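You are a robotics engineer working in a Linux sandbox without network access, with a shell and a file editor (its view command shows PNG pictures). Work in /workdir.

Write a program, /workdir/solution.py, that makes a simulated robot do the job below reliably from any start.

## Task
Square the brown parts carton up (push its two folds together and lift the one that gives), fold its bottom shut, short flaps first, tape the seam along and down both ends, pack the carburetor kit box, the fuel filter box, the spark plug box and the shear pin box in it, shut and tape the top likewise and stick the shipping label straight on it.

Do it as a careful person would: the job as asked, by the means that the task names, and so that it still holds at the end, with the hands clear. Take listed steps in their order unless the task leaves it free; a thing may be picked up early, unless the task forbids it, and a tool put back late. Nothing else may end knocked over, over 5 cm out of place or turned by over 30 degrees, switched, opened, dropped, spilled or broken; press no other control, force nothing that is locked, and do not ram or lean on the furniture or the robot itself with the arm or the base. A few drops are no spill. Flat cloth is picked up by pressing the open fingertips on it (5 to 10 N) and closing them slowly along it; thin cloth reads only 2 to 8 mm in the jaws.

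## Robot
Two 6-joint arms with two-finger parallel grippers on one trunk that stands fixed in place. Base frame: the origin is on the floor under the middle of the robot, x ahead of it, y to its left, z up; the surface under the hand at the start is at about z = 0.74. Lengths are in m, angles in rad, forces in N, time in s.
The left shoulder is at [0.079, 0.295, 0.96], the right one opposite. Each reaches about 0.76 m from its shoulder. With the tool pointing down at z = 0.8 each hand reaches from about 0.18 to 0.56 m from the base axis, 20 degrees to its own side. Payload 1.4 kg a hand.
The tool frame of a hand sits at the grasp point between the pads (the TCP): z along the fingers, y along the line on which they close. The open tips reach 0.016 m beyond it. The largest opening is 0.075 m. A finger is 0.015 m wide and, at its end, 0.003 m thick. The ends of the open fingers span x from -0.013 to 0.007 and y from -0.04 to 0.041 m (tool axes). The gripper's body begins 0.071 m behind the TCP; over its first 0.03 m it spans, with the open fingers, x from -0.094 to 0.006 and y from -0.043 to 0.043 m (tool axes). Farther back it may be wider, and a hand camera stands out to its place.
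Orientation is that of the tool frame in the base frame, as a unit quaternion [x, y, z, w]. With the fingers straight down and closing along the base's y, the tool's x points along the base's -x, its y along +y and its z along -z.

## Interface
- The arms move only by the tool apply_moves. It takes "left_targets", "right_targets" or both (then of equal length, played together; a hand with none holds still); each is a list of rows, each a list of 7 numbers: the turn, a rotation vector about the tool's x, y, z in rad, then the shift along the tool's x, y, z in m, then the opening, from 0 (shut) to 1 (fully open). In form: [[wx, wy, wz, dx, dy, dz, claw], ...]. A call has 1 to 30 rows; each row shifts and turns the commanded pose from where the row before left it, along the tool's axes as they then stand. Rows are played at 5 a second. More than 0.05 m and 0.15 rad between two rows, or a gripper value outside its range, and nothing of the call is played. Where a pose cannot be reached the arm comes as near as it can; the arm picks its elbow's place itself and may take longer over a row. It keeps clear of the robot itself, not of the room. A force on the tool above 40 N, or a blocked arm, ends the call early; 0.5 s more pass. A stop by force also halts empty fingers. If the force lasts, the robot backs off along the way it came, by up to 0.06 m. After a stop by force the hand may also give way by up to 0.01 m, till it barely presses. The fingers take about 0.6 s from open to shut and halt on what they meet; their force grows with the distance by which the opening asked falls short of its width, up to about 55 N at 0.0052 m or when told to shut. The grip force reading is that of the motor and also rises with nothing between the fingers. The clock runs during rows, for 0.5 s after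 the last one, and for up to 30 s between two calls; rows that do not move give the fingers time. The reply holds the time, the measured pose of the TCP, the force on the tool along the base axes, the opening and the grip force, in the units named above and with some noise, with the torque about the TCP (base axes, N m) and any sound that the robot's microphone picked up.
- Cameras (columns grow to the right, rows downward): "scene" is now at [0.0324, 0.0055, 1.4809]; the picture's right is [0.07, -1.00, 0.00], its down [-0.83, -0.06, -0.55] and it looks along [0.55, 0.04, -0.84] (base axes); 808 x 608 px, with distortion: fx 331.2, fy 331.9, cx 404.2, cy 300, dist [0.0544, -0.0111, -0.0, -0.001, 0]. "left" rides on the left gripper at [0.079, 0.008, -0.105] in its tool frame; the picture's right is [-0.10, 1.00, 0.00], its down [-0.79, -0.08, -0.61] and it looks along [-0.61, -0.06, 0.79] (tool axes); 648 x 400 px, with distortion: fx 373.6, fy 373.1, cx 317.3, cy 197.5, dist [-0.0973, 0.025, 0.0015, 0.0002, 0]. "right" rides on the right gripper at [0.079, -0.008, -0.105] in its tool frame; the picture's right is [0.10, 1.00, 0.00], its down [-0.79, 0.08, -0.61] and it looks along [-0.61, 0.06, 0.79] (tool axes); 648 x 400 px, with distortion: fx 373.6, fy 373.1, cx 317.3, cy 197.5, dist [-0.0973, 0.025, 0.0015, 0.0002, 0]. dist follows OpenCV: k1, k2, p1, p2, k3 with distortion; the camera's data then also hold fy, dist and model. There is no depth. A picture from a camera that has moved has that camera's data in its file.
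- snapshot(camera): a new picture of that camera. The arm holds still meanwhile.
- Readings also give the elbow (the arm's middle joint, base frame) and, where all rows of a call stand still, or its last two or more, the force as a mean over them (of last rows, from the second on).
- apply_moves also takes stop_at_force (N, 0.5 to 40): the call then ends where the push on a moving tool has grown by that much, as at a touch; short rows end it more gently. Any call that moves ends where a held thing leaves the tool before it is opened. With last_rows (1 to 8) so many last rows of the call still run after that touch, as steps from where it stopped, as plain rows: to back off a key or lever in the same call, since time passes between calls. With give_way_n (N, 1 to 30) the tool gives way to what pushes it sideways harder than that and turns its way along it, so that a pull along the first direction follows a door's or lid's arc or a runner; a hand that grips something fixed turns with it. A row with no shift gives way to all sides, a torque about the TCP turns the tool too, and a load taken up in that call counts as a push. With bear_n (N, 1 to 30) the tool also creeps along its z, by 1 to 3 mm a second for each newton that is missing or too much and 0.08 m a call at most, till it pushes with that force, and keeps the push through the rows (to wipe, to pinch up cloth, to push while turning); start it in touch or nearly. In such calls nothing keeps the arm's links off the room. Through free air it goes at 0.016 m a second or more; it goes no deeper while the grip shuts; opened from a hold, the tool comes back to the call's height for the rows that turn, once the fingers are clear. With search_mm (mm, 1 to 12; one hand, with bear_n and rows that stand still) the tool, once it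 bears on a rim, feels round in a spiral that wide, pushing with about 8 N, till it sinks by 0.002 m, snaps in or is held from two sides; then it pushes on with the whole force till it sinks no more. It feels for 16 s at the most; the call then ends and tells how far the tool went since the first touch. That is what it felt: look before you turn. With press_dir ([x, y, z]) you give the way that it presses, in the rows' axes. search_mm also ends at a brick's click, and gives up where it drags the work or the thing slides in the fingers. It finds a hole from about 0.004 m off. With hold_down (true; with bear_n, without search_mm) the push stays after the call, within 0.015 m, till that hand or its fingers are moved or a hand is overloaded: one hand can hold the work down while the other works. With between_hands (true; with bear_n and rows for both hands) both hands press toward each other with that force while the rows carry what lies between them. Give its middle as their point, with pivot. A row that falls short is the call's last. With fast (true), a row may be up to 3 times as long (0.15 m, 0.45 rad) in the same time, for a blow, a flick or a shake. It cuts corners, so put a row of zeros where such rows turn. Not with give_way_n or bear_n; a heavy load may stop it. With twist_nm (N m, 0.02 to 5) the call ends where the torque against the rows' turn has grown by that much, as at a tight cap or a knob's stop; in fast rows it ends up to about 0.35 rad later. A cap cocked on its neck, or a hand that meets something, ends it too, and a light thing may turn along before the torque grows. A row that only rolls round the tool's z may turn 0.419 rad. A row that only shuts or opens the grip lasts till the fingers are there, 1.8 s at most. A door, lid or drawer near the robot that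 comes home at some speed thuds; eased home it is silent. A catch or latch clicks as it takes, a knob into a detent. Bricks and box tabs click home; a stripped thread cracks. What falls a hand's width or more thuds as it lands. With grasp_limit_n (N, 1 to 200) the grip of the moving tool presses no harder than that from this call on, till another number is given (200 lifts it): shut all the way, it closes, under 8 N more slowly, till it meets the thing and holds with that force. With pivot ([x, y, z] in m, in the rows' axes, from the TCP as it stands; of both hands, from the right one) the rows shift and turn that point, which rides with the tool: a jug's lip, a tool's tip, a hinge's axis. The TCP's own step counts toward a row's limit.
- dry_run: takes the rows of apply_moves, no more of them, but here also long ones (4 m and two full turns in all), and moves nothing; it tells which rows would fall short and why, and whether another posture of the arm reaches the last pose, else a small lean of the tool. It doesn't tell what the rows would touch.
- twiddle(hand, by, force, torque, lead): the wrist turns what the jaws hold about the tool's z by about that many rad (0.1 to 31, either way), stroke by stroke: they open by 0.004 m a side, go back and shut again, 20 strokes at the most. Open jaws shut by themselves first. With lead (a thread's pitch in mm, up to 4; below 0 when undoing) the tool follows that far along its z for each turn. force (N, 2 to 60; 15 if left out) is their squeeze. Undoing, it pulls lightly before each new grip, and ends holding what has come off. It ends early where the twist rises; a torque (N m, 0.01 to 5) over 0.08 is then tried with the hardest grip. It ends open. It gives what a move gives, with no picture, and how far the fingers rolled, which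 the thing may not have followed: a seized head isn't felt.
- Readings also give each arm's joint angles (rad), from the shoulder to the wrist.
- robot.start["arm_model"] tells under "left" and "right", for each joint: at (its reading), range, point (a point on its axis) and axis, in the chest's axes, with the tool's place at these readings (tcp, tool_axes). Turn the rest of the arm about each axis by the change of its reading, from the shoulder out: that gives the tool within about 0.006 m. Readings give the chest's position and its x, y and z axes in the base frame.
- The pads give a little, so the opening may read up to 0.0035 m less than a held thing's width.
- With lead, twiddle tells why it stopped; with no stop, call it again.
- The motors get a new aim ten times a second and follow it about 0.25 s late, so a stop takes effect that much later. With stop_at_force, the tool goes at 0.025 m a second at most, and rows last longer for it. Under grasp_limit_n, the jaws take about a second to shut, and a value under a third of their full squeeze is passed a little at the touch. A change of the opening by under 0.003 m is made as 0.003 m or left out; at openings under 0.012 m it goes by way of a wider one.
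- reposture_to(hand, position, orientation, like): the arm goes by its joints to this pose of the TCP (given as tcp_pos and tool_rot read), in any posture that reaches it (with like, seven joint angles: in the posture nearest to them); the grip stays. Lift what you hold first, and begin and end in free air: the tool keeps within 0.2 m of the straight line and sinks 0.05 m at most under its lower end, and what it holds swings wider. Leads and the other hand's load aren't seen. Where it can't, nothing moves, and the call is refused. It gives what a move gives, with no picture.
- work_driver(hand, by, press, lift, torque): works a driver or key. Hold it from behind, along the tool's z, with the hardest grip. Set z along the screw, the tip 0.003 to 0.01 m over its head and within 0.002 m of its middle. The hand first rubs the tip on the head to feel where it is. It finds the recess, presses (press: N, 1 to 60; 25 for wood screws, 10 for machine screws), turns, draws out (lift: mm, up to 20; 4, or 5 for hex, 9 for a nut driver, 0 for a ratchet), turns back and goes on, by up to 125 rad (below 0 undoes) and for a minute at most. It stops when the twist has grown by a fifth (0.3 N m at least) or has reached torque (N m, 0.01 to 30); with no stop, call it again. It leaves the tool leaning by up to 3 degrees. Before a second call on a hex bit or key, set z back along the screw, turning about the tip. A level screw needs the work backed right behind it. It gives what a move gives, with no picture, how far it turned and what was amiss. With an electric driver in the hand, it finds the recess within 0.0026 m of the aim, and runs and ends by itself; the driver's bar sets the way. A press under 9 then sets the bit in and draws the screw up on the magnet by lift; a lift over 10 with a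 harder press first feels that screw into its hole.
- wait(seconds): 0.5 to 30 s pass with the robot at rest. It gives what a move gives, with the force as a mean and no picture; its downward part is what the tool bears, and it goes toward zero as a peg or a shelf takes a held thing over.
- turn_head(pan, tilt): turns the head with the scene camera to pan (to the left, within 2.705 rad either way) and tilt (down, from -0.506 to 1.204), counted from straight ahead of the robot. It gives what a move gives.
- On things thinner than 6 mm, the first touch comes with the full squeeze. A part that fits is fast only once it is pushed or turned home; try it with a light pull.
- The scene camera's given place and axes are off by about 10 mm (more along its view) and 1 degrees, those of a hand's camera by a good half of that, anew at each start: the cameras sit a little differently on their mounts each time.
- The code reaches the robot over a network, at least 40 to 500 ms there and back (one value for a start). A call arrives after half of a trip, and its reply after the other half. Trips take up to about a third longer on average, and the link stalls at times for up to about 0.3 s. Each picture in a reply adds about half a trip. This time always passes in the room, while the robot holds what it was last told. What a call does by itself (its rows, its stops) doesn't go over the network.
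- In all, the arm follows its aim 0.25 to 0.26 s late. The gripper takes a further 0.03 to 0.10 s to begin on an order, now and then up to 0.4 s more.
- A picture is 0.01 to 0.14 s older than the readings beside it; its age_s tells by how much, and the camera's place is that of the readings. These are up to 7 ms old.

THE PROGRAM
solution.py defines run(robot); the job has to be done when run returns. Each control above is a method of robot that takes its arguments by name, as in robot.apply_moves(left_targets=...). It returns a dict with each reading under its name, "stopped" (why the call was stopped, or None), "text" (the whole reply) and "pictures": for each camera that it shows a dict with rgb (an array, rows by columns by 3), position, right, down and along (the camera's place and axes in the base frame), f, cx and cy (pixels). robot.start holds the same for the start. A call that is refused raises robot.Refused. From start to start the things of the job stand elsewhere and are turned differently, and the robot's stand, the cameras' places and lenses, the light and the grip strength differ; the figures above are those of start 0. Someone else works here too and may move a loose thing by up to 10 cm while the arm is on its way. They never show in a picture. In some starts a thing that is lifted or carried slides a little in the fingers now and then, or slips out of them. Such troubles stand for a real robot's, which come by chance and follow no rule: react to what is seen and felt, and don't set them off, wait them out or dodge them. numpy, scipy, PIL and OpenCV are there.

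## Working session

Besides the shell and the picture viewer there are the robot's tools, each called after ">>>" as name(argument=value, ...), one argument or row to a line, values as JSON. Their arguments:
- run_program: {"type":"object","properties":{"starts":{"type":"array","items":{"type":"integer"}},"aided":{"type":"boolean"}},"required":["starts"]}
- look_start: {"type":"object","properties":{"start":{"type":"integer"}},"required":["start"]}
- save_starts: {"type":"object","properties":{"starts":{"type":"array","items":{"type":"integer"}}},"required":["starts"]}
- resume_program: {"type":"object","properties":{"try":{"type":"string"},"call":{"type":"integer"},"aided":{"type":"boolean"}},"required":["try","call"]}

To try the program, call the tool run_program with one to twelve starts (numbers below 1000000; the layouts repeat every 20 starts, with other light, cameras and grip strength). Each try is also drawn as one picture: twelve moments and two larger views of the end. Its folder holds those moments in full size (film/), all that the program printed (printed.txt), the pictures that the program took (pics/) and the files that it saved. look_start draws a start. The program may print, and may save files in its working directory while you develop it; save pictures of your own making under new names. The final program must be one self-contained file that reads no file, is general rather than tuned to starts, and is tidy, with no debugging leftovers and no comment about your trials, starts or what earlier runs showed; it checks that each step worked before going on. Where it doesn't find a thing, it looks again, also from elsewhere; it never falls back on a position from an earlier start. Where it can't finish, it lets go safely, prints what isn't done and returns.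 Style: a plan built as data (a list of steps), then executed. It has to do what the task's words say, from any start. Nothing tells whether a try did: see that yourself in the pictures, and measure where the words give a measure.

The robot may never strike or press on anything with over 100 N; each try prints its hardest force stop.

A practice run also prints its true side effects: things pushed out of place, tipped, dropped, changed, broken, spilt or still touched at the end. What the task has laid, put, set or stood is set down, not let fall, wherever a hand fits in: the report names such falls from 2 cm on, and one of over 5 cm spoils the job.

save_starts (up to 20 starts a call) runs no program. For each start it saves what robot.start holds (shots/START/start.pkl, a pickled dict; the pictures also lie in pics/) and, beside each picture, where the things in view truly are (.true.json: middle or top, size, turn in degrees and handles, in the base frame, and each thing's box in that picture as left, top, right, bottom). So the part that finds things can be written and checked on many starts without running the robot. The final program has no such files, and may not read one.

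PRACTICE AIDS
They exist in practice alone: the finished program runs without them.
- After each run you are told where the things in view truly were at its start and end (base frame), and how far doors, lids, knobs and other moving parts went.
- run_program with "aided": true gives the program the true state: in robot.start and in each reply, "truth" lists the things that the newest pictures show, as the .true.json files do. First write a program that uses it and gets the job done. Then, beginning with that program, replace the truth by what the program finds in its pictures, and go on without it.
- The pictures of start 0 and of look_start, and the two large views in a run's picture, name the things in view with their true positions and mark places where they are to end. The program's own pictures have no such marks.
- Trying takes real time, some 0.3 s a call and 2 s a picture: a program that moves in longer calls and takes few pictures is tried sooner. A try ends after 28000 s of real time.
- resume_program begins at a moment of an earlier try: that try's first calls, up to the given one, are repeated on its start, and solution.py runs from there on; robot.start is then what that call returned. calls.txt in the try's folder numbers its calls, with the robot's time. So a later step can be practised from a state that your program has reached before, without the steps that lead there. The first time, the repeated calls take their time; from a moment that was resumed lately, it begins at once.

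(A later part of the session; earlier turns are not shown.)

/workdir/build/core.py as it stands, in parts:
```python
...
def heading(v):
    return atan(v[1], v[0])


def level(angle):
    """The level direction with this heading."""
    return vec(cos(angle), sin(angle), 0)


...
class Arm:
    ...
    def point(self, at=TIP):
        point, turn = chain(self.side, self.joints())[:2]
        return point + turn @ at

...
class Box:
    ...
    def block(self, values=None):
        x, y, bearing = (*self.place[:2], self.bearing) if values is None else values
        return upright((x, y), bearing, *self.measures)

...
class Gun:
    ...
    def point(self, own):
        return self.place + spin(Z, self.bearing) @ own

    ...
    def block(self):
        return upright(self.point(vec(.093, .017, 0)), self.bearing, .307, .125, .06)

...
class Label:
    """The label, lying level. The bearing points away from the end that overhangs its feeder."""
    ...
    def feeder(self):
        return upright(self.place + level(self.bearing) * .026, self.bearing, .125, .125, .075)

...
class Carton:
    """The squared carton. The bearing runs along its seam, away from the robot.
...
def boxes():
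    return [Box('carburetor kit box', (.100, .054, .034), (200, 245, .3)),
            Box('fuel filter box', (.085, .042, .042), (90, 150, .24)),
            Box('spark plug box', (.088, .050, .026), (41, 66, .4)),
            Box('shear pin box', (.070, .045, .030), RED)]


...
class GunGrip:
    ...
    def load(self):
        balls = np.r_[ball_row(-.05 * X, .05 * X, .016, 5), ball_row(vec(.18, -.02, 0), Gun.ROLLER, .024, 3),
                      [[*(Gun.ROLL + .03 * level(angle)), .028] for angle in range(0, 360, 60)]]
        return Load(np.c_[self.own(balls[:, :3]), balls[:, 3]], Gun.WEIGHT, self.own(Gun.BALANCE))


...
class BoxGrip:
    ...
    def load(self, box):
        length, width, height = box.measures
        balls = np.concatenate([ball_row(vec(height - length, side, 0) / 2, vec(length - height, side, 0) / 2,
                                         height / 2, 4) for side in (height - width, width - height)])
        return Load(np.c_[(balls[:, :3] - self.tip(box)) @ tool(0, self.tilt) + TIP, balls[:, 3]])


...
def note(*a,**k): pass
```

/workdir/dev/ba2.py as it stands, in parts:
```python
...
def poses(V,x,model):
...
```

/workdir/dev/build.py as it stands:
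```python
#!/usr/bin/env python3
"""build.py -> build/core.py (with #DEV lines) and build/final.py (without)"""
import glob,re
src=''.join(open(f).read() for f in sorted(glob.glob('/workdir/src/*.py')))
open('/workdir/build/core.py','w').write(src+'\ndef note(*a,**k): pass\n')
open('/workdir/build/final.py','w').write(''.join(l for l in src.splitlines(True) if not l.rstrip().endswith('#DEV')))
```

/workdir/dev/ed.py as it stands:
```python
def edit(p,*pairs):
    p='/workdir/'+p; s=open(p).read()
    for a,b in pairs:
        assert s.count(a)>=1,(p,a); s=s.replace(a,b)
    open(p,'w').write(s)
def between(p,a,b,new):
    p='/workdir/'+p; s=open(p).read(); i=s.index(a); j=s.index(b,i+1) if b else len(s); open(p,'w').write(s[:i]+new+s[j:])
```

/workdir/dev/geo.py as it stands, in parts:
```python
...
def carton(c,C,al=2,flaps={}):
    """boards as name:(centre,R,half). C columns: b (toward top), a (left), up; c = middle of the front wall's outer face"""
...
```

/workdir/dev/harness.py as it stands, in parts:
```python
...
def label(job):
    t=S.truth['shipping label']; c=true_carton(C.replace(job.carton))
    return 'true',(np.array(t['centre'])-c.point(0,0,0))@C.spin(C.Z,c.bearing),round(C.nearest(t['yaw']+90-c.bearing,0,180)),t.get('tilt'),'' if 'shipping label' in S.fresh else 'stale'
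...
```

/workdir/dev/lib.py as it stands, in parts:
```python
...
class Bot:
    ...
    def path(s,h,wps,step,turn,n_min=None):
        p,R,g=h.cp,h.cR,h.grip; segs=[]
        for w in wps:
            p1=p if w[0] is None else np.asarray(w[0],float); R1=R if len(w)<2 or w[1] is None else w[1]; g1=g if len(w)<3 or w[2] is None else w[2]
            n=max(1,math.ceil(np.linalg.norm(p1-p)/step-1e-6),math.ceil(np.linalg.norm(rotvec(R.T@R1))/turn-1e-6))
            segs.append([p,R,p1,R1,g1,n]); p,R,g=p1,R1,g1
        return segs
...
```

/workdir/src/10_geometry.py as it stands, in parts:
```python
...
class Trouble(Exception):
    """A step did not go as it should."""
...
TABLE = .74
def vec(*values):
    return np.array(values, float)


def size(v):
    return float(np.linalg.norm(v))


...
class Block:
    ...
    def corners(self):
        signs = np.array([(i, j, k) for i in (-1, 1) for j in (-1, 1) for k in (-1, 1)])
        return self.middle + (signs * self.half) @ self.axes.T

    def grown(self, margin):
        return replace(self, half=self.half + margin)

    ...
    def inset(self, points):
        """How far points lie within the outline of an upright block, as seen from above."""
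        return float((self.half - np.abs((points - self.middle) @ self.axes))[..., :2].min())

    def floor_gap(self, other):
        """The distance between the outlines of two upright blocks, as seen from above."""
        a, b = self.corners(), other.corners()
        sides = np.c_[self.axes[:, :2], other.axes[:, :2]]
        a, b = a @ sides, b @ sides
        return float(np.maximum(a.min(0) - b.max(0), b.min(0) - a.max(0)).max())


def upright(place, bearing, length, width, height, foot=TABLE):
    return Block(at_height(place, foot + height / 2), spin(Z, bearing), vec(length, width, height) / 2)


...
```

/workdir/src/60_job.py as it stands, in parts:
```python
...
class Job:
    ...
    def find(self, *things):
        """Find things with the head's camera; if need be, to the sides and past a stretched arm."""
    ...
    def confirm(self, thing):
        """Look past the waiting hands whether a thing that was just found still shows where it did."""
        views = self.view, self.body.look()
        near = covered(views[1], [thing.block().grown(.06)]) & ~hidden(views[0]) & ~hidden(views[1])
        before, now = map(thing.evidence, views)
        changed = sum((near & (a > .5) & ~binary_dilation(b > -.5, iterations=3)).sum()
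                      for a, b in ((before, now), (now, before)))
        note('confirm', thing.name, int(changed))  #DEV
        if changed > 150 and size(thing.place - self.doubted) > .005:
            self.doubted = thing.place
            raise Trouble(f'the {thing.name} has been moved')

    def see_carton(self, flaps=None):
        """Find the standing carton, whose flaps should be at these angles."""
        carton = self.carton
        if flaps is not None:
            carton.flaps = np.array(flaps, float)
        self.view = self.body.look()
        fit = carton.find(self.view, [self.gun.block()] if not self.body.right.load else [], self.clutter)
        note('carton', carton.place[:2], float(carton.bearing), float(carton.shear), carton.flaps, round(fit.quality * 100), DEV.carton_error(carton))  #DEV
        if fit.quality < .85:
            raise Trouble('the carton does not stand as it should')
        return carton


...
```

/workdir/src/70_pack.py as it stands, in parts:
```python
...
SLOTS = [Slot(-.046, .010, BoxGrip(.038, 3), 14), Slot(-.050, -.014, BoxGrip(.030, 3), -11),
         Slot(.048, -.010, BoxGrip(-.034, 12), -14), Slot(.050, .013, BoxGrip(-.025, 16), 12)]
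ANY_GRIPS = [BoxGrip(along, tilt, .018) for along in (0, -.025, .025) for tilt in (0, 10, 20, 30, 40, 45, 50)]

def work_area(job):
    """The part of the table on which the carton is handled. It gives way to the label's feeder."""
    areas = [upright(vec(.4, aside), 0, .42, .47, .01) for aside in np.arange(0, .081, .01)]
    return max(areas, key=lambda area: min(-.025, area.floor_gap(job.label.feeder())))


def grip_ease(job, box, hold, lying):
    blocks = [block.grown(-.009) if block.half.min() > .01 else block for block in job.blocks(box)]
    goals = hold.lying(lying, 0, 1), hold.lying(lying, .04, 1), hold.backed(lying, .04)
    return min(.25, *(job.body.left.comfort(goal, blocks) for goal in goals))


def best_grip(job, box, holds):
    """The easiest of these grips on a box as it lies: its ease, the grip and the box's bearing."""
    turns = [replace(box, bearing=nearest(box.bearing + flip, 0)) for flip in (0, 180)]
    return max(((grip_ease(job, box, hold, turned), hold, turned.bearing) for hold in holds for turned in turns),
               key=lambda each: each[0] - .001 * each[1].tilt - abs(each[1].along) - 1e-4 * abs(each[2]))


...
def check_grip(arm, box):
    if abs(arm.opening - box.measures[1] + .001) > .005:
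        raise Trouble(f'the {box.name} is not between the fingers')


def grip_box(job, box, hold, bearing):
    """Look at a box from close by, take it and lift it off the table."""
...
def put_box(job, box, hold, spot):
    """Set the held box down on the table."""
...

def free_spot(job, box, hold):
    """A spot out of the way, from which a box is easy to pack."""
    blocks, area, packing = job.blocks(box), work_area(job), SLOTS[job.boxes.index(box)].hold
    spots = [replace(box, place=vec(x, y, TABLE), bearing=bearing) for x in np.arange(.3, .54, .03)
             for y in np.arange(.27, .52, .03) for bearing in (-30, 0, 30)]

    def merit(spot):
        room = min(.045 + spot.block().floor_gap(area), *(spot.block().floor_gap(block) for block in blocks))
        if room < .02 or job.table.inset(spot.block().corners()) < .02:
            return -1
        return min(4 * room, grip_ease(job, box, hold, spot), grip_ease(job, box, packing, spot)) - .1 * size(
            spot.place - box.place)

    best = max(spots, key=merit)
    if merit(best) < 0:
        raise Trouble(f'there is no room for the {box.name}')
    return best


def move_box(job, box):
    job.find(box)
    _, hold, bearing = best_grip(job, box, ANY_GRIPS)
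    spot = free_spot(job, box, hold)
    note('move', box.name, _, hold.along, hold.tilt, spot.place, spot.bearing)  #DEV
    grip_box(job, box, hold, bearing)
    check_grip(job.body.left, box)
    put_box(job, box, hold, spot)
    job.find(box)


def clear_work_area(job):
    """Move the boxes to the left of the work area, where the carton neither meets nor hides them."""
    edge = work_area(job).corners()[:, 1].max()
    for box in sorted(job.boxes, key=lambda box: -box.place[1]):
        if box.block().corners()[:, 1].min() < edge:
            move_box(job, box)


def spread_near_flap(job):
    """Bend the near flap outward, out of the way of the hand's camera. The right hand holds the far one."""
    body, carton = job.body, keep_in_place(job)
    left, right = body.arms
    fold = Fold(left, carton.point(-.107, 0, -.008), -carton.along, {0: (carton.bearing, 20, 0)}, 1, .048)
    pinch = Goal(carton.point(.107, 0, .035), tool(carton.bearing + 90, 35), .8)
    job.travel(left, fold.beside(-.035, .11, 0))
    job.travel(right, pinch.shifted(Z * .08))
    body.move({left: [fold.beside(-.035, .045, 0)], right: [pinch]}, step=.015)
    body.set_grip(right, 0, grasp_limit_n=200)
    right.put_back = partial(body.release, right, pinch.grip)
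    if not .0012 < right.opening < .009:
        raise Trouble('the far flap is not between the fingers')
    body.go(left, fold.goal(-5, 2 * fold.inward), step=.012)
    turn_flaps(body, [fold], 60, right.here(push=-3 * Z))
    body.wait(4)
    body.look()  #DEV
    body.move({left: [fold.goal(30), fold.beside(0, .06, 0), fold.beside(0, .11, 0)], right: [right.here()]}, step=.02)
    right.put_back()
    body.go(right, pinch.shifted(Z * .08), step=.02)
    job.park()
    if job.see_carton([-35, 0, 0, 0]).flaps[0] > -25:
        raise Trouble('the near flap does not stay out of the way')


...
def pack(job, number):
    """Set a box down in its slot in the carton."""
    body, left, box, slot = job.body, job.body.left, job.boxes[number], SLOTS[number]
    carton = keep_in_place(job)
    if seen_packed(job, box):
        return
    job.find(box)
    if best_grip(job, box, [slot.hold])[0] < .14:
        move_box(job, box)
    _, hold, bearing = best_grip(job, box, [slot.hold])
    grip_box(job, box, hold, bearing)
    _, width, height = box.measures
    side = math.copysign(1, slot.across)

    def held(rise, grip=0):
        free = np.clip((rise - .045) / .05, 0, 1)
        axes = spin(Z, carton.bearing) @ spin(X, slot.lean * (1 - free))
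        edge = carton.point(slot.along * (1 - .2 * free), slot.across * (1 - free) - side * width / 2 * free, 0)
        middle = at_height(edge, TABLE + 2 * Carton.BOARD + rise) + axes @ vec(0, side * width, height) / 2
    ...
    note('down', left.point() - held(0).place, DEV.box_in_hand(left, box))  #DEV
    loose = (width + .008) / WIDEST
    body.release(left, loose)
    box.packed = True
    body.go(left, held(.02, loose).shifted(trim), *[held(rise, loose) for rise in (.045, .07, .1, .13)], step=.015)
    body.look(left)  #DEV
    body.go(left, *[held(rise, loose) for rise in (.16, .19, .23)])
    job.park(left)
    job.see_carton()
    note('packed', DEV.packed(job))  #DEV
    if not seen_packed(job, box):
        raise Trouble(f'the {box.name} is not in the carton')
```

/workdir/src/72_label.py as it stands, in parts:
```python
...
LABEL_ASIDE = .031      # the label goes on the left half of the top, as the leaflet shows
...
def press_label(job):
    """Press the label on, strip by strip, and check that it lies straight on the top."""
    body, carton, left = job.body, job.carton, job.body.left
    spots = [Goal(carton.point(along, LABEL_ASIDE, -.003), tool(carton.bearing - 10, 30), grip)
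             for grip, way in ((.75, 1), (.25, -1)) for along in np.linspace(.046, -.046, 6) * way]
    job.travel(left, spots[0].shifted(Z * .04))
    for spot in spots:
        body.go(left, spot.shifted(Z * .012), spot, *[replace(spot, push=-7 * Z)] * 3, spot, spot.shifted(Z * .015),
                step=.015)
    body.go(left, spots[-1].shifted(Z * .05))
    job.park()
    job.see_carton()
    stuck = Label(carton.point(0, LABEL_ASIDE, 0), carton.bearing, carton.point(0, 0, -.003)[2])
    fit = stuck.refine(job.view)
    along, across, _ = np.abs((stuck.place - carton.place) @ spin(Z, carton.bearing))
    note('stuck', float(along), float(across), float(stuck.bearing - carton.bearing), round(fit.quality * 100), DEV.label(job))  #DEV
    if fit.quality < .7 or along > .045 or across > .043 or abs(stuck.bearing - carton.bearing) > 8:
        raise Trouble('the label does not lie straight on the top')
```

```bash
cd /workdir; sed -n 1,250p src/50_things.py; cat dev/views.py
```

```text
# ---------------------------------------------------------------------------------------------
# The things, and how to find them
# ---------------------------------------------------------------------------------------------

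# Colours after balancing on the grey table: least and greatest hue, and the saturation at an edge.
BROWN = (22, 40, .22)
ORANGE = (20, 40, .56)
RED = (-18, 14, .33)
GUN_COLOURS = (-18, 40, .52)


def balanced(view):
    """Hue, saturation and brightness, such that the table is grey and of brightness 1."""
    if not hasattr(view, 'hsv'):
        spots = np.array([(x, y, TABLE) for x in np.arange(.25, .62, .01) for y in np.arange(-.6, .5, .01)])
        u, v = view.pixels(spots).round().astype(int).T
        seen = (u >= 0) & (u < view.rgb.shape[1]) & (v >= 0) & (v < view.rgb.shape[0])
        colours = view.rgb[v[seen], u[seen]][~hidden(view)[v[seen], u[seen]]] + 1.
        colours = colours[np.ptp(colours, axis=1) < .3 * colours.max(1)]
        grey = np.median(colours, axis=0) if len(colours) > 20 else vec(115, 115, 115)
        view.hsv = cv2.cvtColor(((view.rgb + 1.) / grey).astype(np.float32), cv2.COLOR_RGB2HSV)
    return view.hsv


def outline(view, points):
    return cv2.convexHull(view.pixels(points).astype(np.float32))[:, 0]


def covered(view, blocks):
    mask = np.zeros(view.rgb.shape[:2], np.uint8)
    for block in blocks:
        cv2.fillConvexPoly(mask, outline(view, block.corners()).round().astype(np.int32), 1)
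    return mask > 0


def hidden(view, blocks=()):
    """The pixels that the robot or these blocks may cover."""
    mask = np.zeros(view.rgb.shape[:2], np.uint8)
    depths = (view.robot[:, :3] - view.place) @ view.axes[:, 2]
    for pixel, radius, depth in zip(view.pixels(view.robot[:, :3]), view.robot[:, 3], depths):
        if depth > .03:
            slant = math.hypot(1, size(view.slopes(pixel)) / 2)
            cv2.circle(mask, pixel.astype(int).tolist(), int((radius + .003) * slant / depth * view.focus[0] + 2), 1, -1)
    return (mask > 0) | covered(view, [*blocks, *([] if view.side else [BASE_PLATE])])


def tinted(view, colour):
    """For each pixel, from 1 where it has this colour to -1 where it has not."""
    low, high, edge = colour
    hue, saturation, brightness = cv2.split(balanced(view))
    inside = (high - low) / 2 - np.abs(nearest(hue, (low + high) / 2) - (low + high) / 2)
    return np.minimum.reduce([(saturation - edge) / .12, inside / 3, (brightness - .2) / .05]).clip(-1, 1)


def without_lettering(view, evidence):
    return cv2.morphologyEx(evidence, cv2.MORPH_CLOSE, np.ones((21, 21) if view.side else (7, 7)))


def without_holes(evidence):
    solid = cv2.morphologyEx((evidence > 0).astype(np.uint8), cv2.MORPH_CLOSE, np.ones((5, 5), np.uint8))
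    return np.where(binary_erosion(binary_fill_holes(solid), iterations=2), np.float32(1), evidence)


def patches(evidence, least=25):
    """The pixels of each connected patch, largest first."""
    mask = cv2.morphologyEx((evidence > 0).astype(np.uint8), cv2.MORPH_CLOSE, np.ones((3, 3), np.uint8))
    _, labels, stats, _ = cv2.connectedComponentsWithStats(mask)
    order = [n for n in np.argsort(-stats[:, cv2.CC_STAT_AREA]) if n and stats[n, cv2.CC_STAT_AREA] >= least]
    return [np.argwhere(labels == n)[:, ::-1] for n in order[:12]]


def within_reach(point):
    return -.05 < point[0] < .8 and abs(point[1]) < .75


class Fit:
    """Lays the outline of a shape over the evidence in a picture.

    A shape is a function from numbers to solids, each given by its corners. `cover` tells how well
    the pixels within the outline agree, `spill` how much of its border is of the same colour, and
    `seen` how much of it is in view.
    """

    def __init__(self, view, evidence, shape, starts, steps, unknown):
        self.view, self.shape = view, shape
        pixels = view.pixels(np.concatenate([solid for start in starts for solid in shape(start)]))
        pad = 8 + .15 * np.ptp(pixels, axis=0).max()
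        self.corner = np.floor(pixels.min(0) - pad).clip(-500, 1000)
        self.extent = np.ceil(pixels.max(0) + pad - self.corner).clip(1, 900).astype(int)
        self.zoom = float(np.clip(300 / self.extent.max(), .5, 4))
        self.known, self.evidence = self.cut(~unknown), self.cut(np.where(unknown, 0, evidence))
        self.values = self.refine(np.array(max(starts, key=self.score), float), steps)
        inside = self.draw(self.values) > 127
        border = (cv2.dilate(inside.astype(np.uint8), np.ones((17, 17), np.uint8)) > 0) & ~cv2.dilate(
            inside.astype(np.uint8), np.ones((7, 7), np.uint8)).astype(bool)
        self.seen = self.known[inside].sum() / max(1, inside.sum())
        self.cover = (self.evidence[inside] > 0).sum() / max(1, self.known[inside].sum())
        self.spill = (self.evidence[border] > 0).sum() / max(1, self.known[border].sum())
        self.quality = self.cover - self.spill if self.seen > .3 else 0

    def cut(self, picture):
        return cv2.warpAffine(picture.astype(np.float32), np.c_[np.eye(2), -self.corner] * self.zoom,
                              (self.extent * self.zoom).astype(int).tolist())

    def polygon(self, solid):
        return (((outline(self.view, solid) - self.corner) * self.zoom).clip(-5000, 5000) * 16).astype(np.int32)

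    def draw(self, values):
        mask = np.zeros(self.evidence.shape, np.uint8)
        for solid in self.shape(values):
            cv2.fillConvexPoly(mask, self.polygon(solid), 255, cv2.LINE_AA, 4)
        return mask

    def score(self, values):
        return float(np.vdot(self.draw(values).astype(np.float32), self.evidence)) / 255

    def refine(self, values, steps):
        for scale in (1, .3):
            simplex = values + np.r_[[np.zeros(len(steps))], np.diag(steps) * scale]
            values = minimize(lambda tried: -self.score(tried), values, method='Nelder-Mead', options=dict(
                initial_simplex=simplex, maxfev=50 * len(steps), xatol=1, fatol=.3)).x
        return values


class CartonFit(Fit):
    """A fit of faces that are each of even brightness; later faces cover earlier ones.

    The numbers are x, y, bearing, shear and the flaps' angles. The last five leave their
    expected values only for good evidence.
    """

    def __init__(self, view, evidence, shape, starts, steps, unknown):
        self.expected, self.shade = starts[0][3:], None
        super().__init__(view, evidence, shape, starts, steps, unknown)

    def score(self, values):
        if self.shade is None:
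            self.shade = self.cut(np.log(balanced(self.view)[..., 2] + .3))
        faces = np.zeros(self.evidence.shape, np.uint8)
        for n, face in enumerate(self.shape(values), 1):
            cv2.fillConvexPoly(faces, self.polygon(face), n, cv2.LINE_8, 4)
        counted = (faces > 0) & (self.known > .9)
        labels, shade = faces[counted], self.shade[counted]
        means = np.bincount(labels, shade) / np.bincount(labels).clip(1)
        uneven = np.minimum(np.abs(shade - means[labels]) * 1.5, .6).sum()
        surprise = 25 * np.log1p(((values[3:] - self.expected) / 8) ** 2).sum() + 10 * abs(values[3])
        return float(self.evidence[counted].sum() - uneven - surprise * self.zoom ** 2)

    def refine(self, values, steps):
        values = np.r_[super().refine(values, steps)[:4], values[4:]]
        for k in range(4, len(values)):
            values = max((np.r_[values[:k], angle, values[k + 1:]] for angle in range(-40, 100, 8)), key=self.score)
        return super().refine(values, steps)


def thickest(patch):
    """The pixel that lies deepest inside a patch."""
    corner = patch.min(0) - 1
    mask = np.zeros(np.ptp(patch, axis=0) + 3, np.uint8)
    mask[tuple((patch - corner).T)] = 1
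    return corner + np.unravel_index(cv2.distanceTransform(mask, cv2.DIST_L2, 5).argmax(), mask.shape)


def search(view, evidence, shape, height, bearings, unknown, centre=lambda patch: patch.mean(0), least=.65):
    """Fit a shape of x, y and bearing to each patch that may be it; returns the best fit or None."""
    fits = []
    for patch in patches(np.where(unknown, 0, evidence)):
        middle = view.on_level(centre(patch), height)[0]
        starts = [vec(*middle[:2], bearing) for bearing in bearings]
        expected = cv2.contourArea(outline(view, np.concatenate(shape(starts[0]))))
        if within_reach(middle) and .12 < len(patch) / max(expected, 1) < 2.5:
            fits.append(Fit(view, evidence, shape, starts, (.008, .008, 8), unknown))
    best = max(fits, key=lambda fit: fit.quality * min(1, fit.seen + .3), default=None)
    return best if best and best.quality > least else None


@dataclass(eq=False)
class Box:
    name: str
    measures: tuple
    colour: tuple
    place: np.ndarray = None
    bearing: float = 0.
    packed: bool = False

    def block(self, values=None):
        x, y, bearing = (*self.place[:2], self.bearing) if values is None else values
        return upright((x, y), bearing, *self.measures)

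    def shape(self, values):
        return [self.block(values).corners()]

    def evidence(self, view):
        return without_lettering(view, tinted(view, self.colour))

    def find(self, view, blocks=()):
        fit = search(view, self.evidence(view), self.shape, TABLE + self.measures[2] * .7, range(0, 180, 15),
                     hidden(view, blocks))
        if fit:
            self.place, self.bearing = at_height(fit.values, TABLE), fit.values[2]
        return fit

    def refine(self, view):
        """Fit it again, near where it is thought to be; a small part of it in view will do."""
        fit = Fit(view, self.evidence(view), self.shape, [(*self.place[:2], self.bearing)], (.008, .008, 5), hidden(view))
        self.place, self.bearing = at_height(fit.values, TABLE), fit.values[2]
        return fit if fit.seen > .1 and fit.cover - fit.spill > .6 else None


@dataclass(eq=False)
class Gun:
    """The tape gun. Its own axes: x from the handle's middle to the roller, z up as it lies."""
    place: np.ndarray = None
    bearing: float = 0.
    name = 'tape gun'
    HEIGHT = TABLE + .029
    ROLL = vec(.1244, .024, 0)
    ROLLER = vec(.231, -.032, 0)
    BALANCE, WEIGHT = vec(.11, .01, 0), 4.5
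    SOLIDS = (Block(NOTHING, np.eye(3), vec(.06, .011, .015)).corners(),
              ROLL + [level(angle) * .054 + Z * z for angle in range(0, 360, 20) for z in (-.025, .025)])

    def point(self, own):
        return self.place + spin(Z, self.bearing) @ own

    @property
    def middle(self):
        return self.point(self.ROLL)

    def block(self):
        return upright(self.point(vec(.093, .017, 0)), self.bearing, .307, .125, .06)

    @staticmethod
    def evidence(view):
        return tinted(view, GUN_COLOURS)

    def find(self, view, blocks=()):
        def shape(values):
            return [at_height(values, self.HEIGHT) + (solid - self.ROLL) @ spin(Z, values[2]).T for solid in self.SOLIDS]

        fit = search(view, self.evidence(view), shape, self.HEIGHT, range(0, 360, 4), hidden(view, blocks), thickest, .7)
        if fit:
            self.bearing = nearest(fit.values[2], -50)
            self.place = at_height(fit.values, self.HEIGHT) - spin(Z, self.bearing) @ self.ROLL
        return fit


@dataclass(eq=False)
class Label:
    """The label, lying level. The bearing points away from the end that overhangs its feeder."""
#!/usr/bin/env python3
"""views.py cols scale crop|- files(v*.pkl)... -> pics/a.png"""
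import sys,os; sys.path[:0]=['/workdir/dev']
import harness as H, cv2, numpy as np
def sheet(ims,cols,f='/workdir/pics/a.png'):
    h=max(i.shape[0] for i in ims); w=max(i.shape[1] for i in ims); cols=min(cols,len(ims)); W=np.zeros((h*-(-len(ims)//cols),w*cols,3),np.uint8)
    for k,i in enumerate(ims): W[k//cols*h:k//cols*h+i.shape[0],k%cols*w:k%cols*w+i.shape[1]]=i
    cv2.imwrite(f,W[...,::-1])
def tag(im,t): im=np.ascontiguousarray(im); cv2.rectangle(im,(0,0),(8*len(t),13),(0,0,0),-1); cv2.putText(im,t,(1,10),0,.38,(255,255,0)); return im
if __name__=='__main__':
    cols,sc,crop=int(sys.argv[1]),float(sys.argv[2]),sys.argv[3]; ims=[]
    for f in sys.argv[4:]:
        v=H.load_view(f); im=v.rgb
        if v.side==0 and crop!='-': x0,y0,x1,y1=map(int,crop.split(',')); im=im[y0:y1,x0:x1]; k=sc
        elif crop!='-': x0,y0,x1,y1=map(int,crop.split(',')); k=sc*(x1-x0)/im.shape[1]
        else: k=sc
        ims.append(tag(cv2.resize(im,None,fx=k,fy=k,interpolation=cv2.INTER_AREA if k<1 else cv2.INTER_CUBIC),f.split('/')[-2].replace('start','s')+' '+os.path.basename(f)[1:-4]))
    sheet(ims,cols)
```

```bash
cd /workdir; sed -n '/^class Arm/,$p' src/20_arm.py; grep -h -A1 "^#.*look scene" /dev/null; for d in runs/105_* runs/100_*; do awk '/^== 33/{c++} c==1' $d/log.txt | grep -E "^    (carton|stuck)" | head -2 | awk '{printf "%s ", ($1=="carton")? "q" $6 : $2" "$3" "$4" "$5}'; echo -n "| "; done; ls runs/105_start48/v78*; python3 dev/views.py 2 2 300,200,500,400 runs/105_start48/v781_scene.pkl runs/105_start48/v689_scene.pkl
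```

```text
class Arm:
    """One arm: its readings, its commanded pose, and how both differ from where it truly is."""

    def __init__(self, name, side):
        self.name, self.side = name, side
        self.offset, self.flex = np.zeros(6), FLEX.copy()
        self.reading = self.opening = self.aim = None
        self.grip = 1.
        self.aim_known = True
        self.load = None
        self.put_back = None   # a function that sets down what the hand holds

    def read(self, reply):
        self.reading = np.delete(reply[self.name + '_joint angles'], 2)
        self.opening = reply[self.name + '_opening']

    def relax(self, reply):
        """Take the measured pose as the commanded one, as the robot does at a stop."""
        self.aim = (np.array(reply[self.name + '_tcp_pos']),
                    Rotation.from_quat(reply[self.name + '_tool_rot']).as_matrix())

    def aim_joints(self):
        return solve_joints(self.side, *self.aim)

    def torque(self):
        return STIFFNESS * (self.aim_joints() - self.reading)

    def joints(self):
        return self.reading + self.offset + self.flex * (weight_torque(self.side, self.reading) - self.torque())

    def turn(self):
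        return chain(self.side, self.joints())[1]

    def point(self, at=TIP):
        point, turn = chain(self.side, self.joints())[:2]
        return point + turn @ at

    def here(self, at=TIP, **changes):
        return Goal(self.point(at), self.turn(), at=at, **changes)

    def balls(self, q=None):
        return arm_balls(self.side, self.joints() if q is None else q, self.opening, self.load)

    def comfort(self, goal, blocks=()):
        """The least of the joints' leeway at a goal and ten times the arm's clearance there."""
        q, opening = goal.joints(self.side), WIDEST * (self.grip if goal.grip is None else goal.grip)
        balls, asked = arm_balls(self.side, q, opening), self.asked(q, goal)
        above = (balls[FINGER_BALLS:, 2] - balls[FINGER_BALLS:, 3]).min() - TABLE
        beside = body_gap(arm_balls(self.side, asked, opening)) + .012
        return min(leeway(q), leeway(asked) + .1, 10 * min(above, beside, *(block.gap(balls) for block in blocks)))

    def ease(self, goal, wanted=.2):
        """The goal, with the hand leaned outward as far as it takes to give the joints some leeway."""
        if leeway(goal.joints(self.side)) >= wanted:
            return goal
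        outward = tool(heading(goal.place - vec(.06, self.side * .3, 0)), 70)[:, 2]
        axis = unit(np.cross(goal.turn[:, 2], outward))
        leaned = [replace(goal, turn=spin(axis, angle) @ goal.turn) for angle in range(0, 42, 2)]
        return max(leaned, key=lambda each: min(wanted, leeway(each.joints(self.side))))

    def asked(self, q, goal=None):
        """The joints to ask for, so that the soft arm rests at q with its load and exerts a goal's force."""
        point, turn, joints, hinges = chain(self.side, q)
        torque = np.cross(hinges, goal.place - joints) @ goal.push if goal else np.zeros(6)
        if self.load and (not goal or goal.bearing_load):
            torque += np.cross(hinges, point + turn @ self.load.balance - joints) @ Z * self.load.weight
        if torque.any():
            torque = torque / max(1, size(chain(self.side, q + torque / STIFFNESS)[0] - point) / MOST_YIELD)
        return q - self.offset - self.flex * (weight_torque(self.side, q) - torque) + torque / STIFFNESS

    def command(self, goal):
        """The joints to ask for a goal, within what the robot allows."""
        q = self.ease(goal, .04).joints(self.side)
        if leeway(q) < -.15:
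            raise Trouble(f'the {self.name} hand cannot reach there')
        q = self.asked(q, goal)
        if goal.push.any() and size(goal.place - self.point(goal.at)) < .025:
            lead = size(chain(self.side, q)[0] - chain(self.side, self.reading)[0])
            q = self.reading + (q - self.reading) / max(1, lead / (MOST_YIELD + .004))
        return np.clip(q, LOW + .005, HIGH - .005)


q97 1m 34m 536m 96 | q96 0m 34m 836m 96 | q97 3m 34m -794m 99 | q98 4m 33m 110m 97 | q96 3m 34m 645m 95 | q98 2m 30m -939m 98 | | q76 | q97 8m 34m 726m 96 | q95 3m 34m -368m 97 | q97 5m 34m 462m 96 | q96 2m 31m 714m 97 | q98 4m 34m -203m 98 | q98 1m 34m -522m 98 | q98 0m 35m -190m 97 | q97 1m 32m 250m 97 | q98 2m 33m -314m 97 | q99 7m 32m 1.2 98 | | q92 2m 32m 1.4 95 | q94 5m 33m 500m 98 | | q98 3m 35m 972m 97 | q97 1m 32m -1.3 98 | runs/105_start48/v781_scene.pkl
runs/105_start48/v782_scene.pkl
```

View /workdir/pics/a.png

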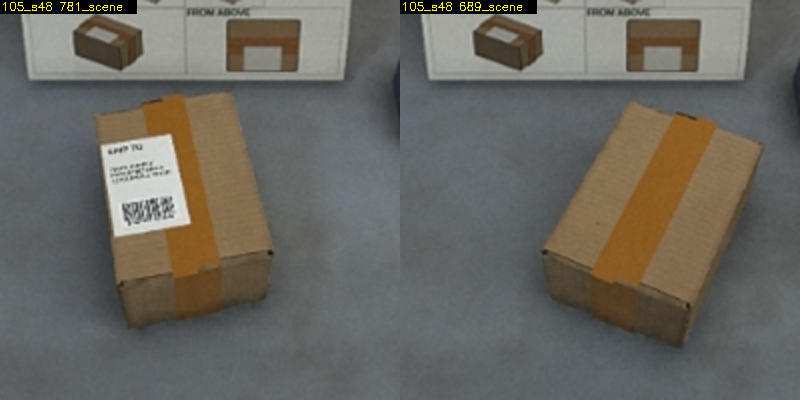

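```bash
cd /workdir; cat > /tmp/e1.py <<'EOF'
from ed import *
edit('src/60_job.py',("changed > 150","changed > 350"),
('''    def see_carton(self, flaps=None):
        """Find the standing carton, whose flaps should be at these angles."""''','''    def see_carton(self, flaps=None, blocks=()):
        """Find the standing carton, whose flaps should be at these angles and which the blocks partly hide."""'''),
("fit = carton.find(self.view, [self.gun.block()] if not self.body.right.load else [], self.clutter)",
 "fit = carton.find(self.view, blocks if self.body.right.load else [self.gun.block(), *blocks], self.clutter)"))
edit('src/72_label.py',("""    job.see_carton()
    stuck = Label(carton.point(0, LABEL_ASIDE, 0), carton.bearing, carton.point(0, 0, -.003)[2])
""","""    stuck = Label(carton.point(0, LABEL_ASIDE, 0), carton.bearing, carton.point(0, 0, -.003)[2])
    job.see_carton(blocks=[stuck.block().grown(.005)])
"""))
between('src/70_pack.py','def work_area(job):','def grip_ease(','''def work_edge(job):
    """The left edge of the part of the table on which the carton is handled. It gives way to the label's feeder."""
    return max(np.arange(.235, .316, .01), key=lambda edge: min(
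        -.025, upright(vec(.4, edge - .235), 0, .42, .47, .01).floor_gap(job.label.feeder())))


def out_of_way(box, edge):
    """How far a box lies to the left of the work area. Beyond its far left corner counts as just outside."""
    x, y, _ = box.block().corners().T
    return max(y.min() - edge, min(-.015, ((x + y).min() - edge - .46) * .7))


''')
between('src/70_pack.py','def free_spot(job, box, hold):','def spread_near_flap(','''def free_spot(job, box, hold):
    """A spot out of the way; if there is one, such that the box is easy to pack from it."""
    blocks, packing = job.blocks(box), SLOTS[job.boxes.index(box)].hold
    edge = work_edge(job) if job.carton is None else .1
    spots = [replace(box, place=vec(x, y, TABLE), bearing=bearing) for x in np.arange(.3, .7, .03)
             for y in np.arange(.06, .52, .03) for bearing in (-45, -20, 0, 30)]

    def merit(spot):
        room = min(.045 + out_of_way(spot, edge), *(spot.block().floor_gap(block) for block in blocks))
        if room < .02 or job.table.inset(spot.block().corners()) < .015:
            return -9
        ease = min(4 * room, grip_ease(job, box, hold, spot))
        if ease < 0:
            return -9
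        return 3 * min(ease, .1) + min(ease, grip_ease(job, box, packing, spot)) - .1 * size(spot.place - box.place)

    return max((spot for spot in spots if merit(spot) > -9), key=merit, default=None)


def move_box(job, box, worthwhile=lambda spot: True):
    """Move a box to a better spot; tells whether there is one."""
    _, hold, bearing = best_grip(job, box, ANY_GRIPS)
    spot = free_spot(job, box, hold)
    note('move', box.name, _, hold.along, hold.tilt, spot and (spot.place, spot.bearing))  #DEV
    if spot is None or not worthwhile(spot):
        return False
    grip_box(job, box, hold, bearing)
    check_grip(job.body.left, box)
    put_box(job, box, hold, spot)
    job.find(box)
    return True


def clear_work_area(job):
    """Move the boxes out of the work area, to where the carton neither meets nor hides them."""
    edge = work_edge(job)
    for box in sorted(job.boxes, key=lambda box: -box.place[1]):
        job.find(box)
        was = out_of_way(box, edge)
        if was < 0 and not move_box(job, box, lambda spot: out_of_way(spot, edge) > was + .005) and was < -.035:
            raise Trouble(f'there is no room for the {box.name}')


''')
edit('src/70_pack.py',("""    if best_grip(job, box, [slot.hold])[0] < .14:
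        move_box(job, box)
    _, hold, bearing = best_grip(job, box, [slot.hold])
""","""    for wanted in (.14, .1, .05):
        if best_grip(job, box, [slot.hold])[0] < wanted:
            move_box(job, box)
    _, hold, bearing = best_grip(job, box, [slot.hold])
"""))
EOF
dev/py /tmp/e1.py; python3 dev/build.py; sed -n '/^class Block/,/^def upright/p' src/10_geometry.py; ls dev shots; ls runs/098_start6 | head -30; ls -d runs/*_start6
```

```text
class Block:
    """A cuboid."""
    middle: np.ndarray
    axes: np.ndarray
    half: np.ndarray

    def corners(self):
        signs = np.array([(i, j, k) for i in (-1, 1) for j in (-1, 1) for k in (-1, 1)])
        return self.middle + (signs * self.half) @ self.axes.T

    def grown(self, margin):
        return replace(self, half=self.half + margin)

    def gap(self, balls):
        """The least distance to balls, which are rows of x, y, z and radius."""
        beyond = np.abs((balls[:, :3] - self.middle) @ self.axes) - self.half
        outside = np.linalg.norm(np.maximum(beyond, 0), axis=1)
        return float((outside + np.minimum(beyond.max(1), 0) - balls[:, 3]).min())

    def inset(self, points):
        """How far points lie within the outline of an upright block, as seen from above."""
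        return float((self.half - np.abs((points - self.middle) @ self.axes))[..., :2].min())

    def floor_gap(self, other):
        """The distance between the outlines of two upright blocks, as seen from above."""
        a, b = self.corners(), other.corners()
        sides = np.c_[self.axes[:, :2], other.axes[:, :2]]
        a, b = a @ sides, b @ sides
        return float(np.maximum(a.min(0) - b.max(0), b.min(0) - a.max(0)).max())


def upright(place, bearing, length, width, height, foot=TABLE):
dev:
__pycache__
ba.py
ba2.py
ba3.py
ba4.py
build.py
calposes.pkl
crop.py
d.py
dry.py
ed.py
evalcal.py
evalcarton.py
fake.py
geo.py
gv.py
handposes.pkl
harness.py
jump.py
kin0.py
last
lat.py
lay.py
lf.py
lg
lib.py
longs.py
mont.py
near.py
opt.py
ortho.py
probe.py
py
rips.py
see
sf.py
shear.py
st
stages.py
stub.py
survey_opt.py
top.py
tops.py
track.py
views.py
x_label.py
zoom.py

shots:
0
1
10
11
12
13
14
15
16
17
18
19
2
3
4
5
6
7
8
9
pics
runs/062_start6
runs/079_start6
runs/080_start6
runs/082_start6
runs/085_start6
runs/097_start6
runs/098_start6
runs/104_start6
```

```bash
cd /workdir; cat > dev/boxsim.py <<'EOF'
"""offline box logistics: boxsim.py layouts trials"""
import sys,glob,pickle,time,copy; sys.path[:0]=['/workdir/dev']
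import harness as H, numpy as np
C=H.C; C.note=lambda *a:None
def job_for(L):
    fs=sorted(f for f in glob.glob('/workdir/runs/*_start*/ck01_*.pkl') if int(f.split('/')[-2].split('start')[1])%20==L)
    for f in fs[::-1]:
        try:
            j=pickle.load(open(f,'rb'))[0]
            if j.table is not None: return j
        except Exception as e: pass
if __name__=='__main__':
  for L in eval(sys.argv[1]):
    j0=job_for(L)
    if j0 is None: print(L,'none'); continue
    for t in range(int(sys.argv[2])):
        j=copy.deepcopy(j0); rng=np.random.default_rng(t); out=[]; t0=time.time()
        if t:
            for _ in range(50):
                b=j.boxes[rng.integers(4)]; s=C.replace(b,place=b.place+C.level(rng.uniform(0,360))*rng.uniform(.05,.1))
                if j.table.inset(s.block().corners())>0 and min(s.block().floor_gap(x) for x in j.blocks(b))>.01: b.place=s.place; break
        j.find=lambda *a:None
        def grip(job,box,hold,bearing):
            box.bearing=bearing; out.append(f'{box.name[:2]}:t{hold.tilt}e{C.grip_ease(job,box,hold,box)*100:.0f}')
        def put(job,box,hold,spot):
            out[-1]+=f'>{spot.place[0]*100:.0f},{spot.place[1]*100:.0f}'; box.place,box.bearing=spot.place,spot.bearing
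        C.grip_box,C.put_box,C.check_grip=grip,put,lambda *a:None
        try:
            C.clear_work_area(j); out.append('|'); j.carton=C.Carton(*j.poses['working'],np.array([-35.,0,0,0]),2)
            for b,s in zip(j.boxes,C.SLOTS):
                for wanted in (.14,.1,.05):
                    if C.best_grip(j,b,[s.hold])[0]<wanted: C.move_box(j,b)
                out.append(f'P{C.best_grip(j,b,[s.hold])[0]*100:.0f}'); b.packed=True
        except C.Trouble as e: out.append('FAIL '+str(e))
        print(L,t,*out,f'{time.time()-t0:.0f}s',flush=True)
EOF
python3 dev/boxsim.py "[6,7]" 4 & python3 dev/boxsim.py "[0,1,2,3,4,5,8,9,10,11,12,13,14,15,16,17,18,19]" 1 > /tmp/b.txt; wait; cat /tmp/b.txt
```

```text
6 0 FAIL there is no room for the spark plug box 2s
6 1 FAIL there is no room for the spark plug box 2s
6 2 FAIL there is no room for the spark plug box 2s
6 3 FAIL there is no room for the fuel filter box 2s
7 0 sp:t0e25>39,42 fu:t50e16>51,39 | P25 P21 P25 P25 5s
7 1 sp:t0e25>39,42 fu:t50e-45>51,39 | P25 P21 P25 P25 5s
7 2 sp:t0e25>36,45 fu:t50e16>51,27 | P25 P25 P25 P25 5s
7 3 sp:t0e25>36,42 fu:t50e16>51,27 | P25 P25 P25 P25 5s
0 0 ca:t0e25>51,33 fu:t0e25>45,48 sp:t0e18>30,51 | P25 P25 P25 P25 6s
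1 0 sp:t20e25>57,48 | ca:t20e25>51,21 P25 P25 P25 P25 6s
2 0 fu:t10e25>51,30 sh:t10e25>54,42 sp:t0e25>36,42 | P25 P25 P25 P25 9s
3 0 ca:t0e25>42,36 sp:t0e15>42,48 fu:t0e25>51,27 | P22 P25 P25 sh:t0e25>30,45 P25 10s
4 0 | P25 P25 P25 P25 0s
5 0 fu:t0e25>48,45 sp:t0e25>30,51 | P25 P25 P25 sh:t0e25>33,39 P25 9s
8 0 | P25 P25 sp:t0e25>33,24 P25 P17 5s
9 0 ca:t0e25>45,30 sp:t0e25>39,45 fu:t0e25>51,39 | P25 P25 P25 P25 7s
10 0 sh:t0e25>30,42 sp:t0e25>54,30 ca:t10e25>48,45 | P25 P25 P25 P25 6s
11 0 ca:t0e25>51,39 fu:t0e24>30,45 sh:t0e23>45,27 | P25 P25 P25 P25 6s
12 0 ca:t0e25>51,45 sh:t0e25>30,48 | P25 P25 sp:t0e16>30,30 P25 P25 10s
13 0 fu:t0e25>48,48 | P25 P25 P25 P25 2s
14 0 ca:t0e25>42,33 sp:t0e23>36,48 fu:t0e23>51,48 | P25 P25 P25 sh:t0e25>30,39 P25 12s
15 0 sh:t0e25>36,30 fu:t40e25>33,51 | P25 P25 P25 P25 5s
16 0 fu:t0e25>30,27 sp:t0e4>51,51 | P25 P25 P25 sh:t0e24>30,39 P25 10s
17 0 fu:t0e25>39,36 sh:t0e25>36,51 | P25 P25 sp:t0e24>30,39 P25 P25 8s
18 0 | P25 fu:t20e25>51,30 P25 sp:t0e25>33,27 P25 sh:t0e25>33,39 P25 19s
19 0 sp:t0e25>45,42 fu:t20e25>30,51 | ca:t0e25>51,27 P25 P25 P25 P25 9s
```

```bash
cd /workdir; cat > dev/map.py <<'EOF'
import sys; sys.path[:0]=['/workdir/dev']
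import numpy as np, cv2
S=620
def px(p): p=np.atleast_2d(p); return np.c_[(.55-p[:,1])*S,(.95-p[:,0])*S].round().astype(np.int32)
def new():
    im=np.full((int(1.2*S),int(1.45*S),3),255,np.uint8)
    for x in np.arange(-.2,.95,.1): cv2.line(im,*map(tuple,px([[x,.55],[x,-.9]]).tolist()),(225,225,225)); cv2.putText(im,f'{x:.1f}',(2,int(px([x,0])[0,1])),0,.35,(0,0,0))
    for y in np.arange(-.8,.55,.1): cv2.line(im,*map(tuple,px([[.95,y],[-.25,y]]).tolist()),(225,225,225)); cv2.putText(im,f'{y:.1f}',(int(px([0,y])[0,0]),12),0,.35,(0,0,0))
    return im
def block(im,b,c,t=1): cv2.polylines(im,[cv2.convexHull(px(b.corners()))],True,c,t)
def dot(im,p,c,r=2): cv2.circle(im,tuple(px(p)[0].tolist()),r,c,-1)
def scene(C,j):
    im=new(); block(im,j.table,(0,0,0)); block(im,C.BASE_PLATE,(90,90,90),2)
    for b,c in zip(j.boxes,((255,0,0),(0,160,0),(0,200,220),(0,0,255))): block(im,b.block(),c,2)
    block(im,j.flat.block(),(40,90,150),2); block(im,j.gun.block(),(0,120,255),2); dot(im,j.gun.place,(0,0,255),5); block(im,j.label.feeder(),(60,60,60),2); block(im,j.label.block(),(200,0,200))
    if j.leaflet: block(im,j.leaflet,(150,150,0))
    for s in (1,-1): dot(im,[.06,s*.3],(0,0,0),6)
    for p,b in j.poses.values(): block(im,C.upright(p,b,.217,.157,.1),(170,170,170))
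    return im
EOF
dev/py <<'EOF'
import harness as H, boxsim, map as M, cv2, numpy as np
C=H.C; j=boxsim.job_for(6); im=M.scene(C,j); print(j.table.middle,C.heading(j.table.axes[:,0]),j.poses,C.work_edge(j),[round(C.out_of_way(b,.235),3) for b in j.boxes], C.BASE_PLATE)
cv2.imwrite('pics/a.png',im)
EOF
sed -n '1,/^class Arm/p' src/20_arm.py
```

```text
[ 0.368 -0.358  0.74 ] -46.0 {'working': (array([ 0.41, -0.04,  0.74]), np.float64(-26.0)), 'turning': (array([0.42, 0.  , 0.74]), np.float64(0.0)), 'labelling': (array([0.44, 0.04, 0.74]), np.float64(10.0))} 0.235 [np.float64(-0.016), np.float64(-0.137), np.float64(-0.226), -0.015] Block(middle=array([0.   , 0.   , 0.835]), axes=array([[1., 0., 0.],
       [0., 1., 0.],
       [0., 0., 1.]]), half=array([0.16 , 0.44 , 0.015]))
# ---------------------------------------------------------------------------------------------
# The arms
# ---------------------------------------------------------------------------------------------

LOW = vec(-2.583, -1.536, .3, -1.536, .035, -2.059)
HIGH = vec(3.019, 2.059, 3.054, 1.536, 3.107, 2.059)
SPARE = vec(.1, .1, .25, .1, .1, .1)    # of the joints' ranges, on the way through free air
STIFFNESS = vec(80, 80, 80, 10, 10, 10)      # N m / rad, of the motors
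FLEX = vec(.001, .0012, .0003, .013, .009, .013)   # rad / N m, behind the motors
MOST_YIELD = .088       # a hand that stays much farther behind its command counts as blocked
FLANGE = np.array([[0., 0, 1], [0, 1, 0], [-1, 0, 0]])
WIDEST = .075
TIP = vec(0, 0, .016)
FINGER_BALLS = 14
BASE_PLATE = Block(vec(0, 0, .835), np.eye(3), vec(.16, .44, .015))


def chain(side, q):
    """The TCP, the tool's axes, and a point on and the axis of each joint (side 1 is left)."""
    axes = (-side * Z, Y, Y, Y, side * Z, -side * X)
    zeros = (0, 0, math.pi / 2, 0, math.pi / 2, 0)
    links = ((.02, 0, 0), (0, 0, .264), (.245, 0, .06), (.074, 0, 0), (0, 0, 0), (.1663, 0, -.044))
    point, turn, points, hinges = vec(.06, side * .3, .96), np.eye(3), [], []
    for angle, axis, zero, link in zip(q, axes, zeros, links):
        points.append(point)
        hinges.append(turn @ axis)
        turn = turn @ from_rotvec(axis * (angle - zero))
        point = point + turn @ link
    return point, turn @ FLANGE, np.array(points), np.array(hinges)


def solve_joints(side, point, turn):
    """The joints for a pose, regardless of their ranges. Beyond its reach the arm is stretched."""
    wrist = point - turn @ vec(.044, 0, .1663) - vec(.06, side * .3, .96)
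    swing = math.atan2(wrist[1], wrist[0])
    hand = from_rotvec(-swing * Z) @ turn @ FLANGE.T
    sway, pitch = math.asin(np.clip(hand[1, 0], -1, 1)), math.atan2(-hand[2, 0], hand[0, 0])
    rest = from_rotvec(-sway * Z) @ from_rotvec(-pitch * Y) @ hand
    out = math.hypot(wrist[0], wrist[1]) - .02 - .074 * math.cos(pitch)
    up = wrist[2] + .074 * math.sin(pitch)
    upper, fore = .264, math.hypot(.245, .06)
    span = (out ** 2 + up ** 2 - upper ** 2 - fore ** 2) / (2 * upper * fore)
    bend = math.acos(np.clip(span, -1, 1))
    shoulder = math.atan2(out, up) - math.atan2(fore * math.sin(bend), upper + fore * math.cos(bend))
    elbow = bend + math.atan2(.06, .245)
    nod = nearest(pitch - shoulder - elbow + math.pi / 2, 0, 2 * math.pi)
    return vec(-side * swing, shoulder, elbow - max(0, span - 1), nod, math.pi / 2 + side * sway,
               -side * math.atan2(rest[2, 1], rest[1, 1]))


def leeway(q):
    """How far the joints are from the ends of their ranges."""
    return float(min((q - LOW).min(), (HIGH - q).min()))


def weight_torque(side, q):
    """What the arm's own weight exerts on each joint."""
    point, turn, joints, hinges = chain(side, q)
    masses = ((1., (joints[1] + joints[2]) / 2), (.9, (joints[2] + joints[3]) / 2),
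              (.4, (joints[3] + joints[4]) / 2), (.35, joints[4]), (.55, point - turn @ vec(.04, 0, .09)))
    torque = np.zeros(6)
    for n, (mass, middle) in enumerate(masses, 2):
        torque[:n] += (np.cross(middle - joints[:n], -9.81 * mass * Z) * hinges[:n]).sum(1)
    return torque


def hand_balls(opening):
    """Balls that fill a hand, in the tool frame; those of the fingers come first."""
    finger = ((0, .003, .009, .007), (-.008, .005, -.006, .011), (-.004, .007, -.026, .011),
              (-.026, .008, -.026, .014), (-.008, .011, -.05, .015), (-.04, .011, -.048, .016),
              (-.076, .012, -.055, .017))
    balls = [(x, s * (opening / 2 + y), z, r) for x, y, z, r in finger for s in (-1, 1)]
    balls += [(x, y, -.086, .024) for x in (-.072, -.016) for y in (-.022, .022)]
    balls += [(-.044, 0, -.115, .032), (-.044, 0, -.155, .032), (.02, 0, -.108, .011),
              (.055, 0, -.12, .011), (.088, 0, -.12, .019)]
    return np.array(balls)


def arm_balls(side, q, opening, load=None):
    """Balls that fill an arm and its load. The last seven are the upper arm."""
    point, turn, joints, hinges = chain(side, q)
    hand = np.r_[hand_balls(opening), load.balls] if load else hand_balls(opening)
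    motor = side * hinges[4]
    crook = joints[2] - np.cross(hinges[2], unit(joints[3] - joints[2])) * .055
    return np.r_[np.c_[point + hand[:, :3] @ turn.T, hand[:, 3]],
                 ball_row(joints[4], joints[4] + motor * .055, .032, 3),
                 ball_row(joints[3], joints[4] + motor * .04, .032, 3),
                 ball_row(joints[3], crook, .036, 8), ball_row(joints[2], joints[1], .042, 7)]


def body_gap(balls):
    """How much nearer an arm may come to the robot's base plate, the arms' feet and the head's mast."""
    lower = balls[:-7]
    feet = np.c_[lower[:, 0] - .06, np.abs(lower[:, 1]) - .3, np.maximum(lower[:, 2] - .96, 0)]
    return min(BASE_PLATE.gap(lower) - .011, (np.linalg.norm(feet, axis=1) - lower[:, 3]).min() - .068,
               (np.hypot(balls[:, 0] + .04, balls[:, 1]) - balls[:, 3]).min() - .036)


@dataclass
class Load:
    """What a hand holds, in the tool frame: balls that fill it, its weight and where that acts."""
    balls: np.ndarray
    weight: float = 0.
    balance: np.ndarray = field(default_factory=TIP.copy)


@dataclass
class Goal:
    """The tool's point `at` is to rest at `place` and exert `push` there, bearing its load or not."""
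    place: np.ndarray
    turn: np.ndarray
    grip: float = None
    push: np.ndarray = field(default_factory=NOTHING.copy)
    at: np.ndarray = field(default_factory=TIP.copy)
    bearing_load: bool = True

    def joints(self, side):
        return solve_joints(side, self.place - self.turn @ self.at, self.turn)

    def shifted(self, step, **changes):
        return replace(self, place=self.place + step, **changes)


class Arm:
```

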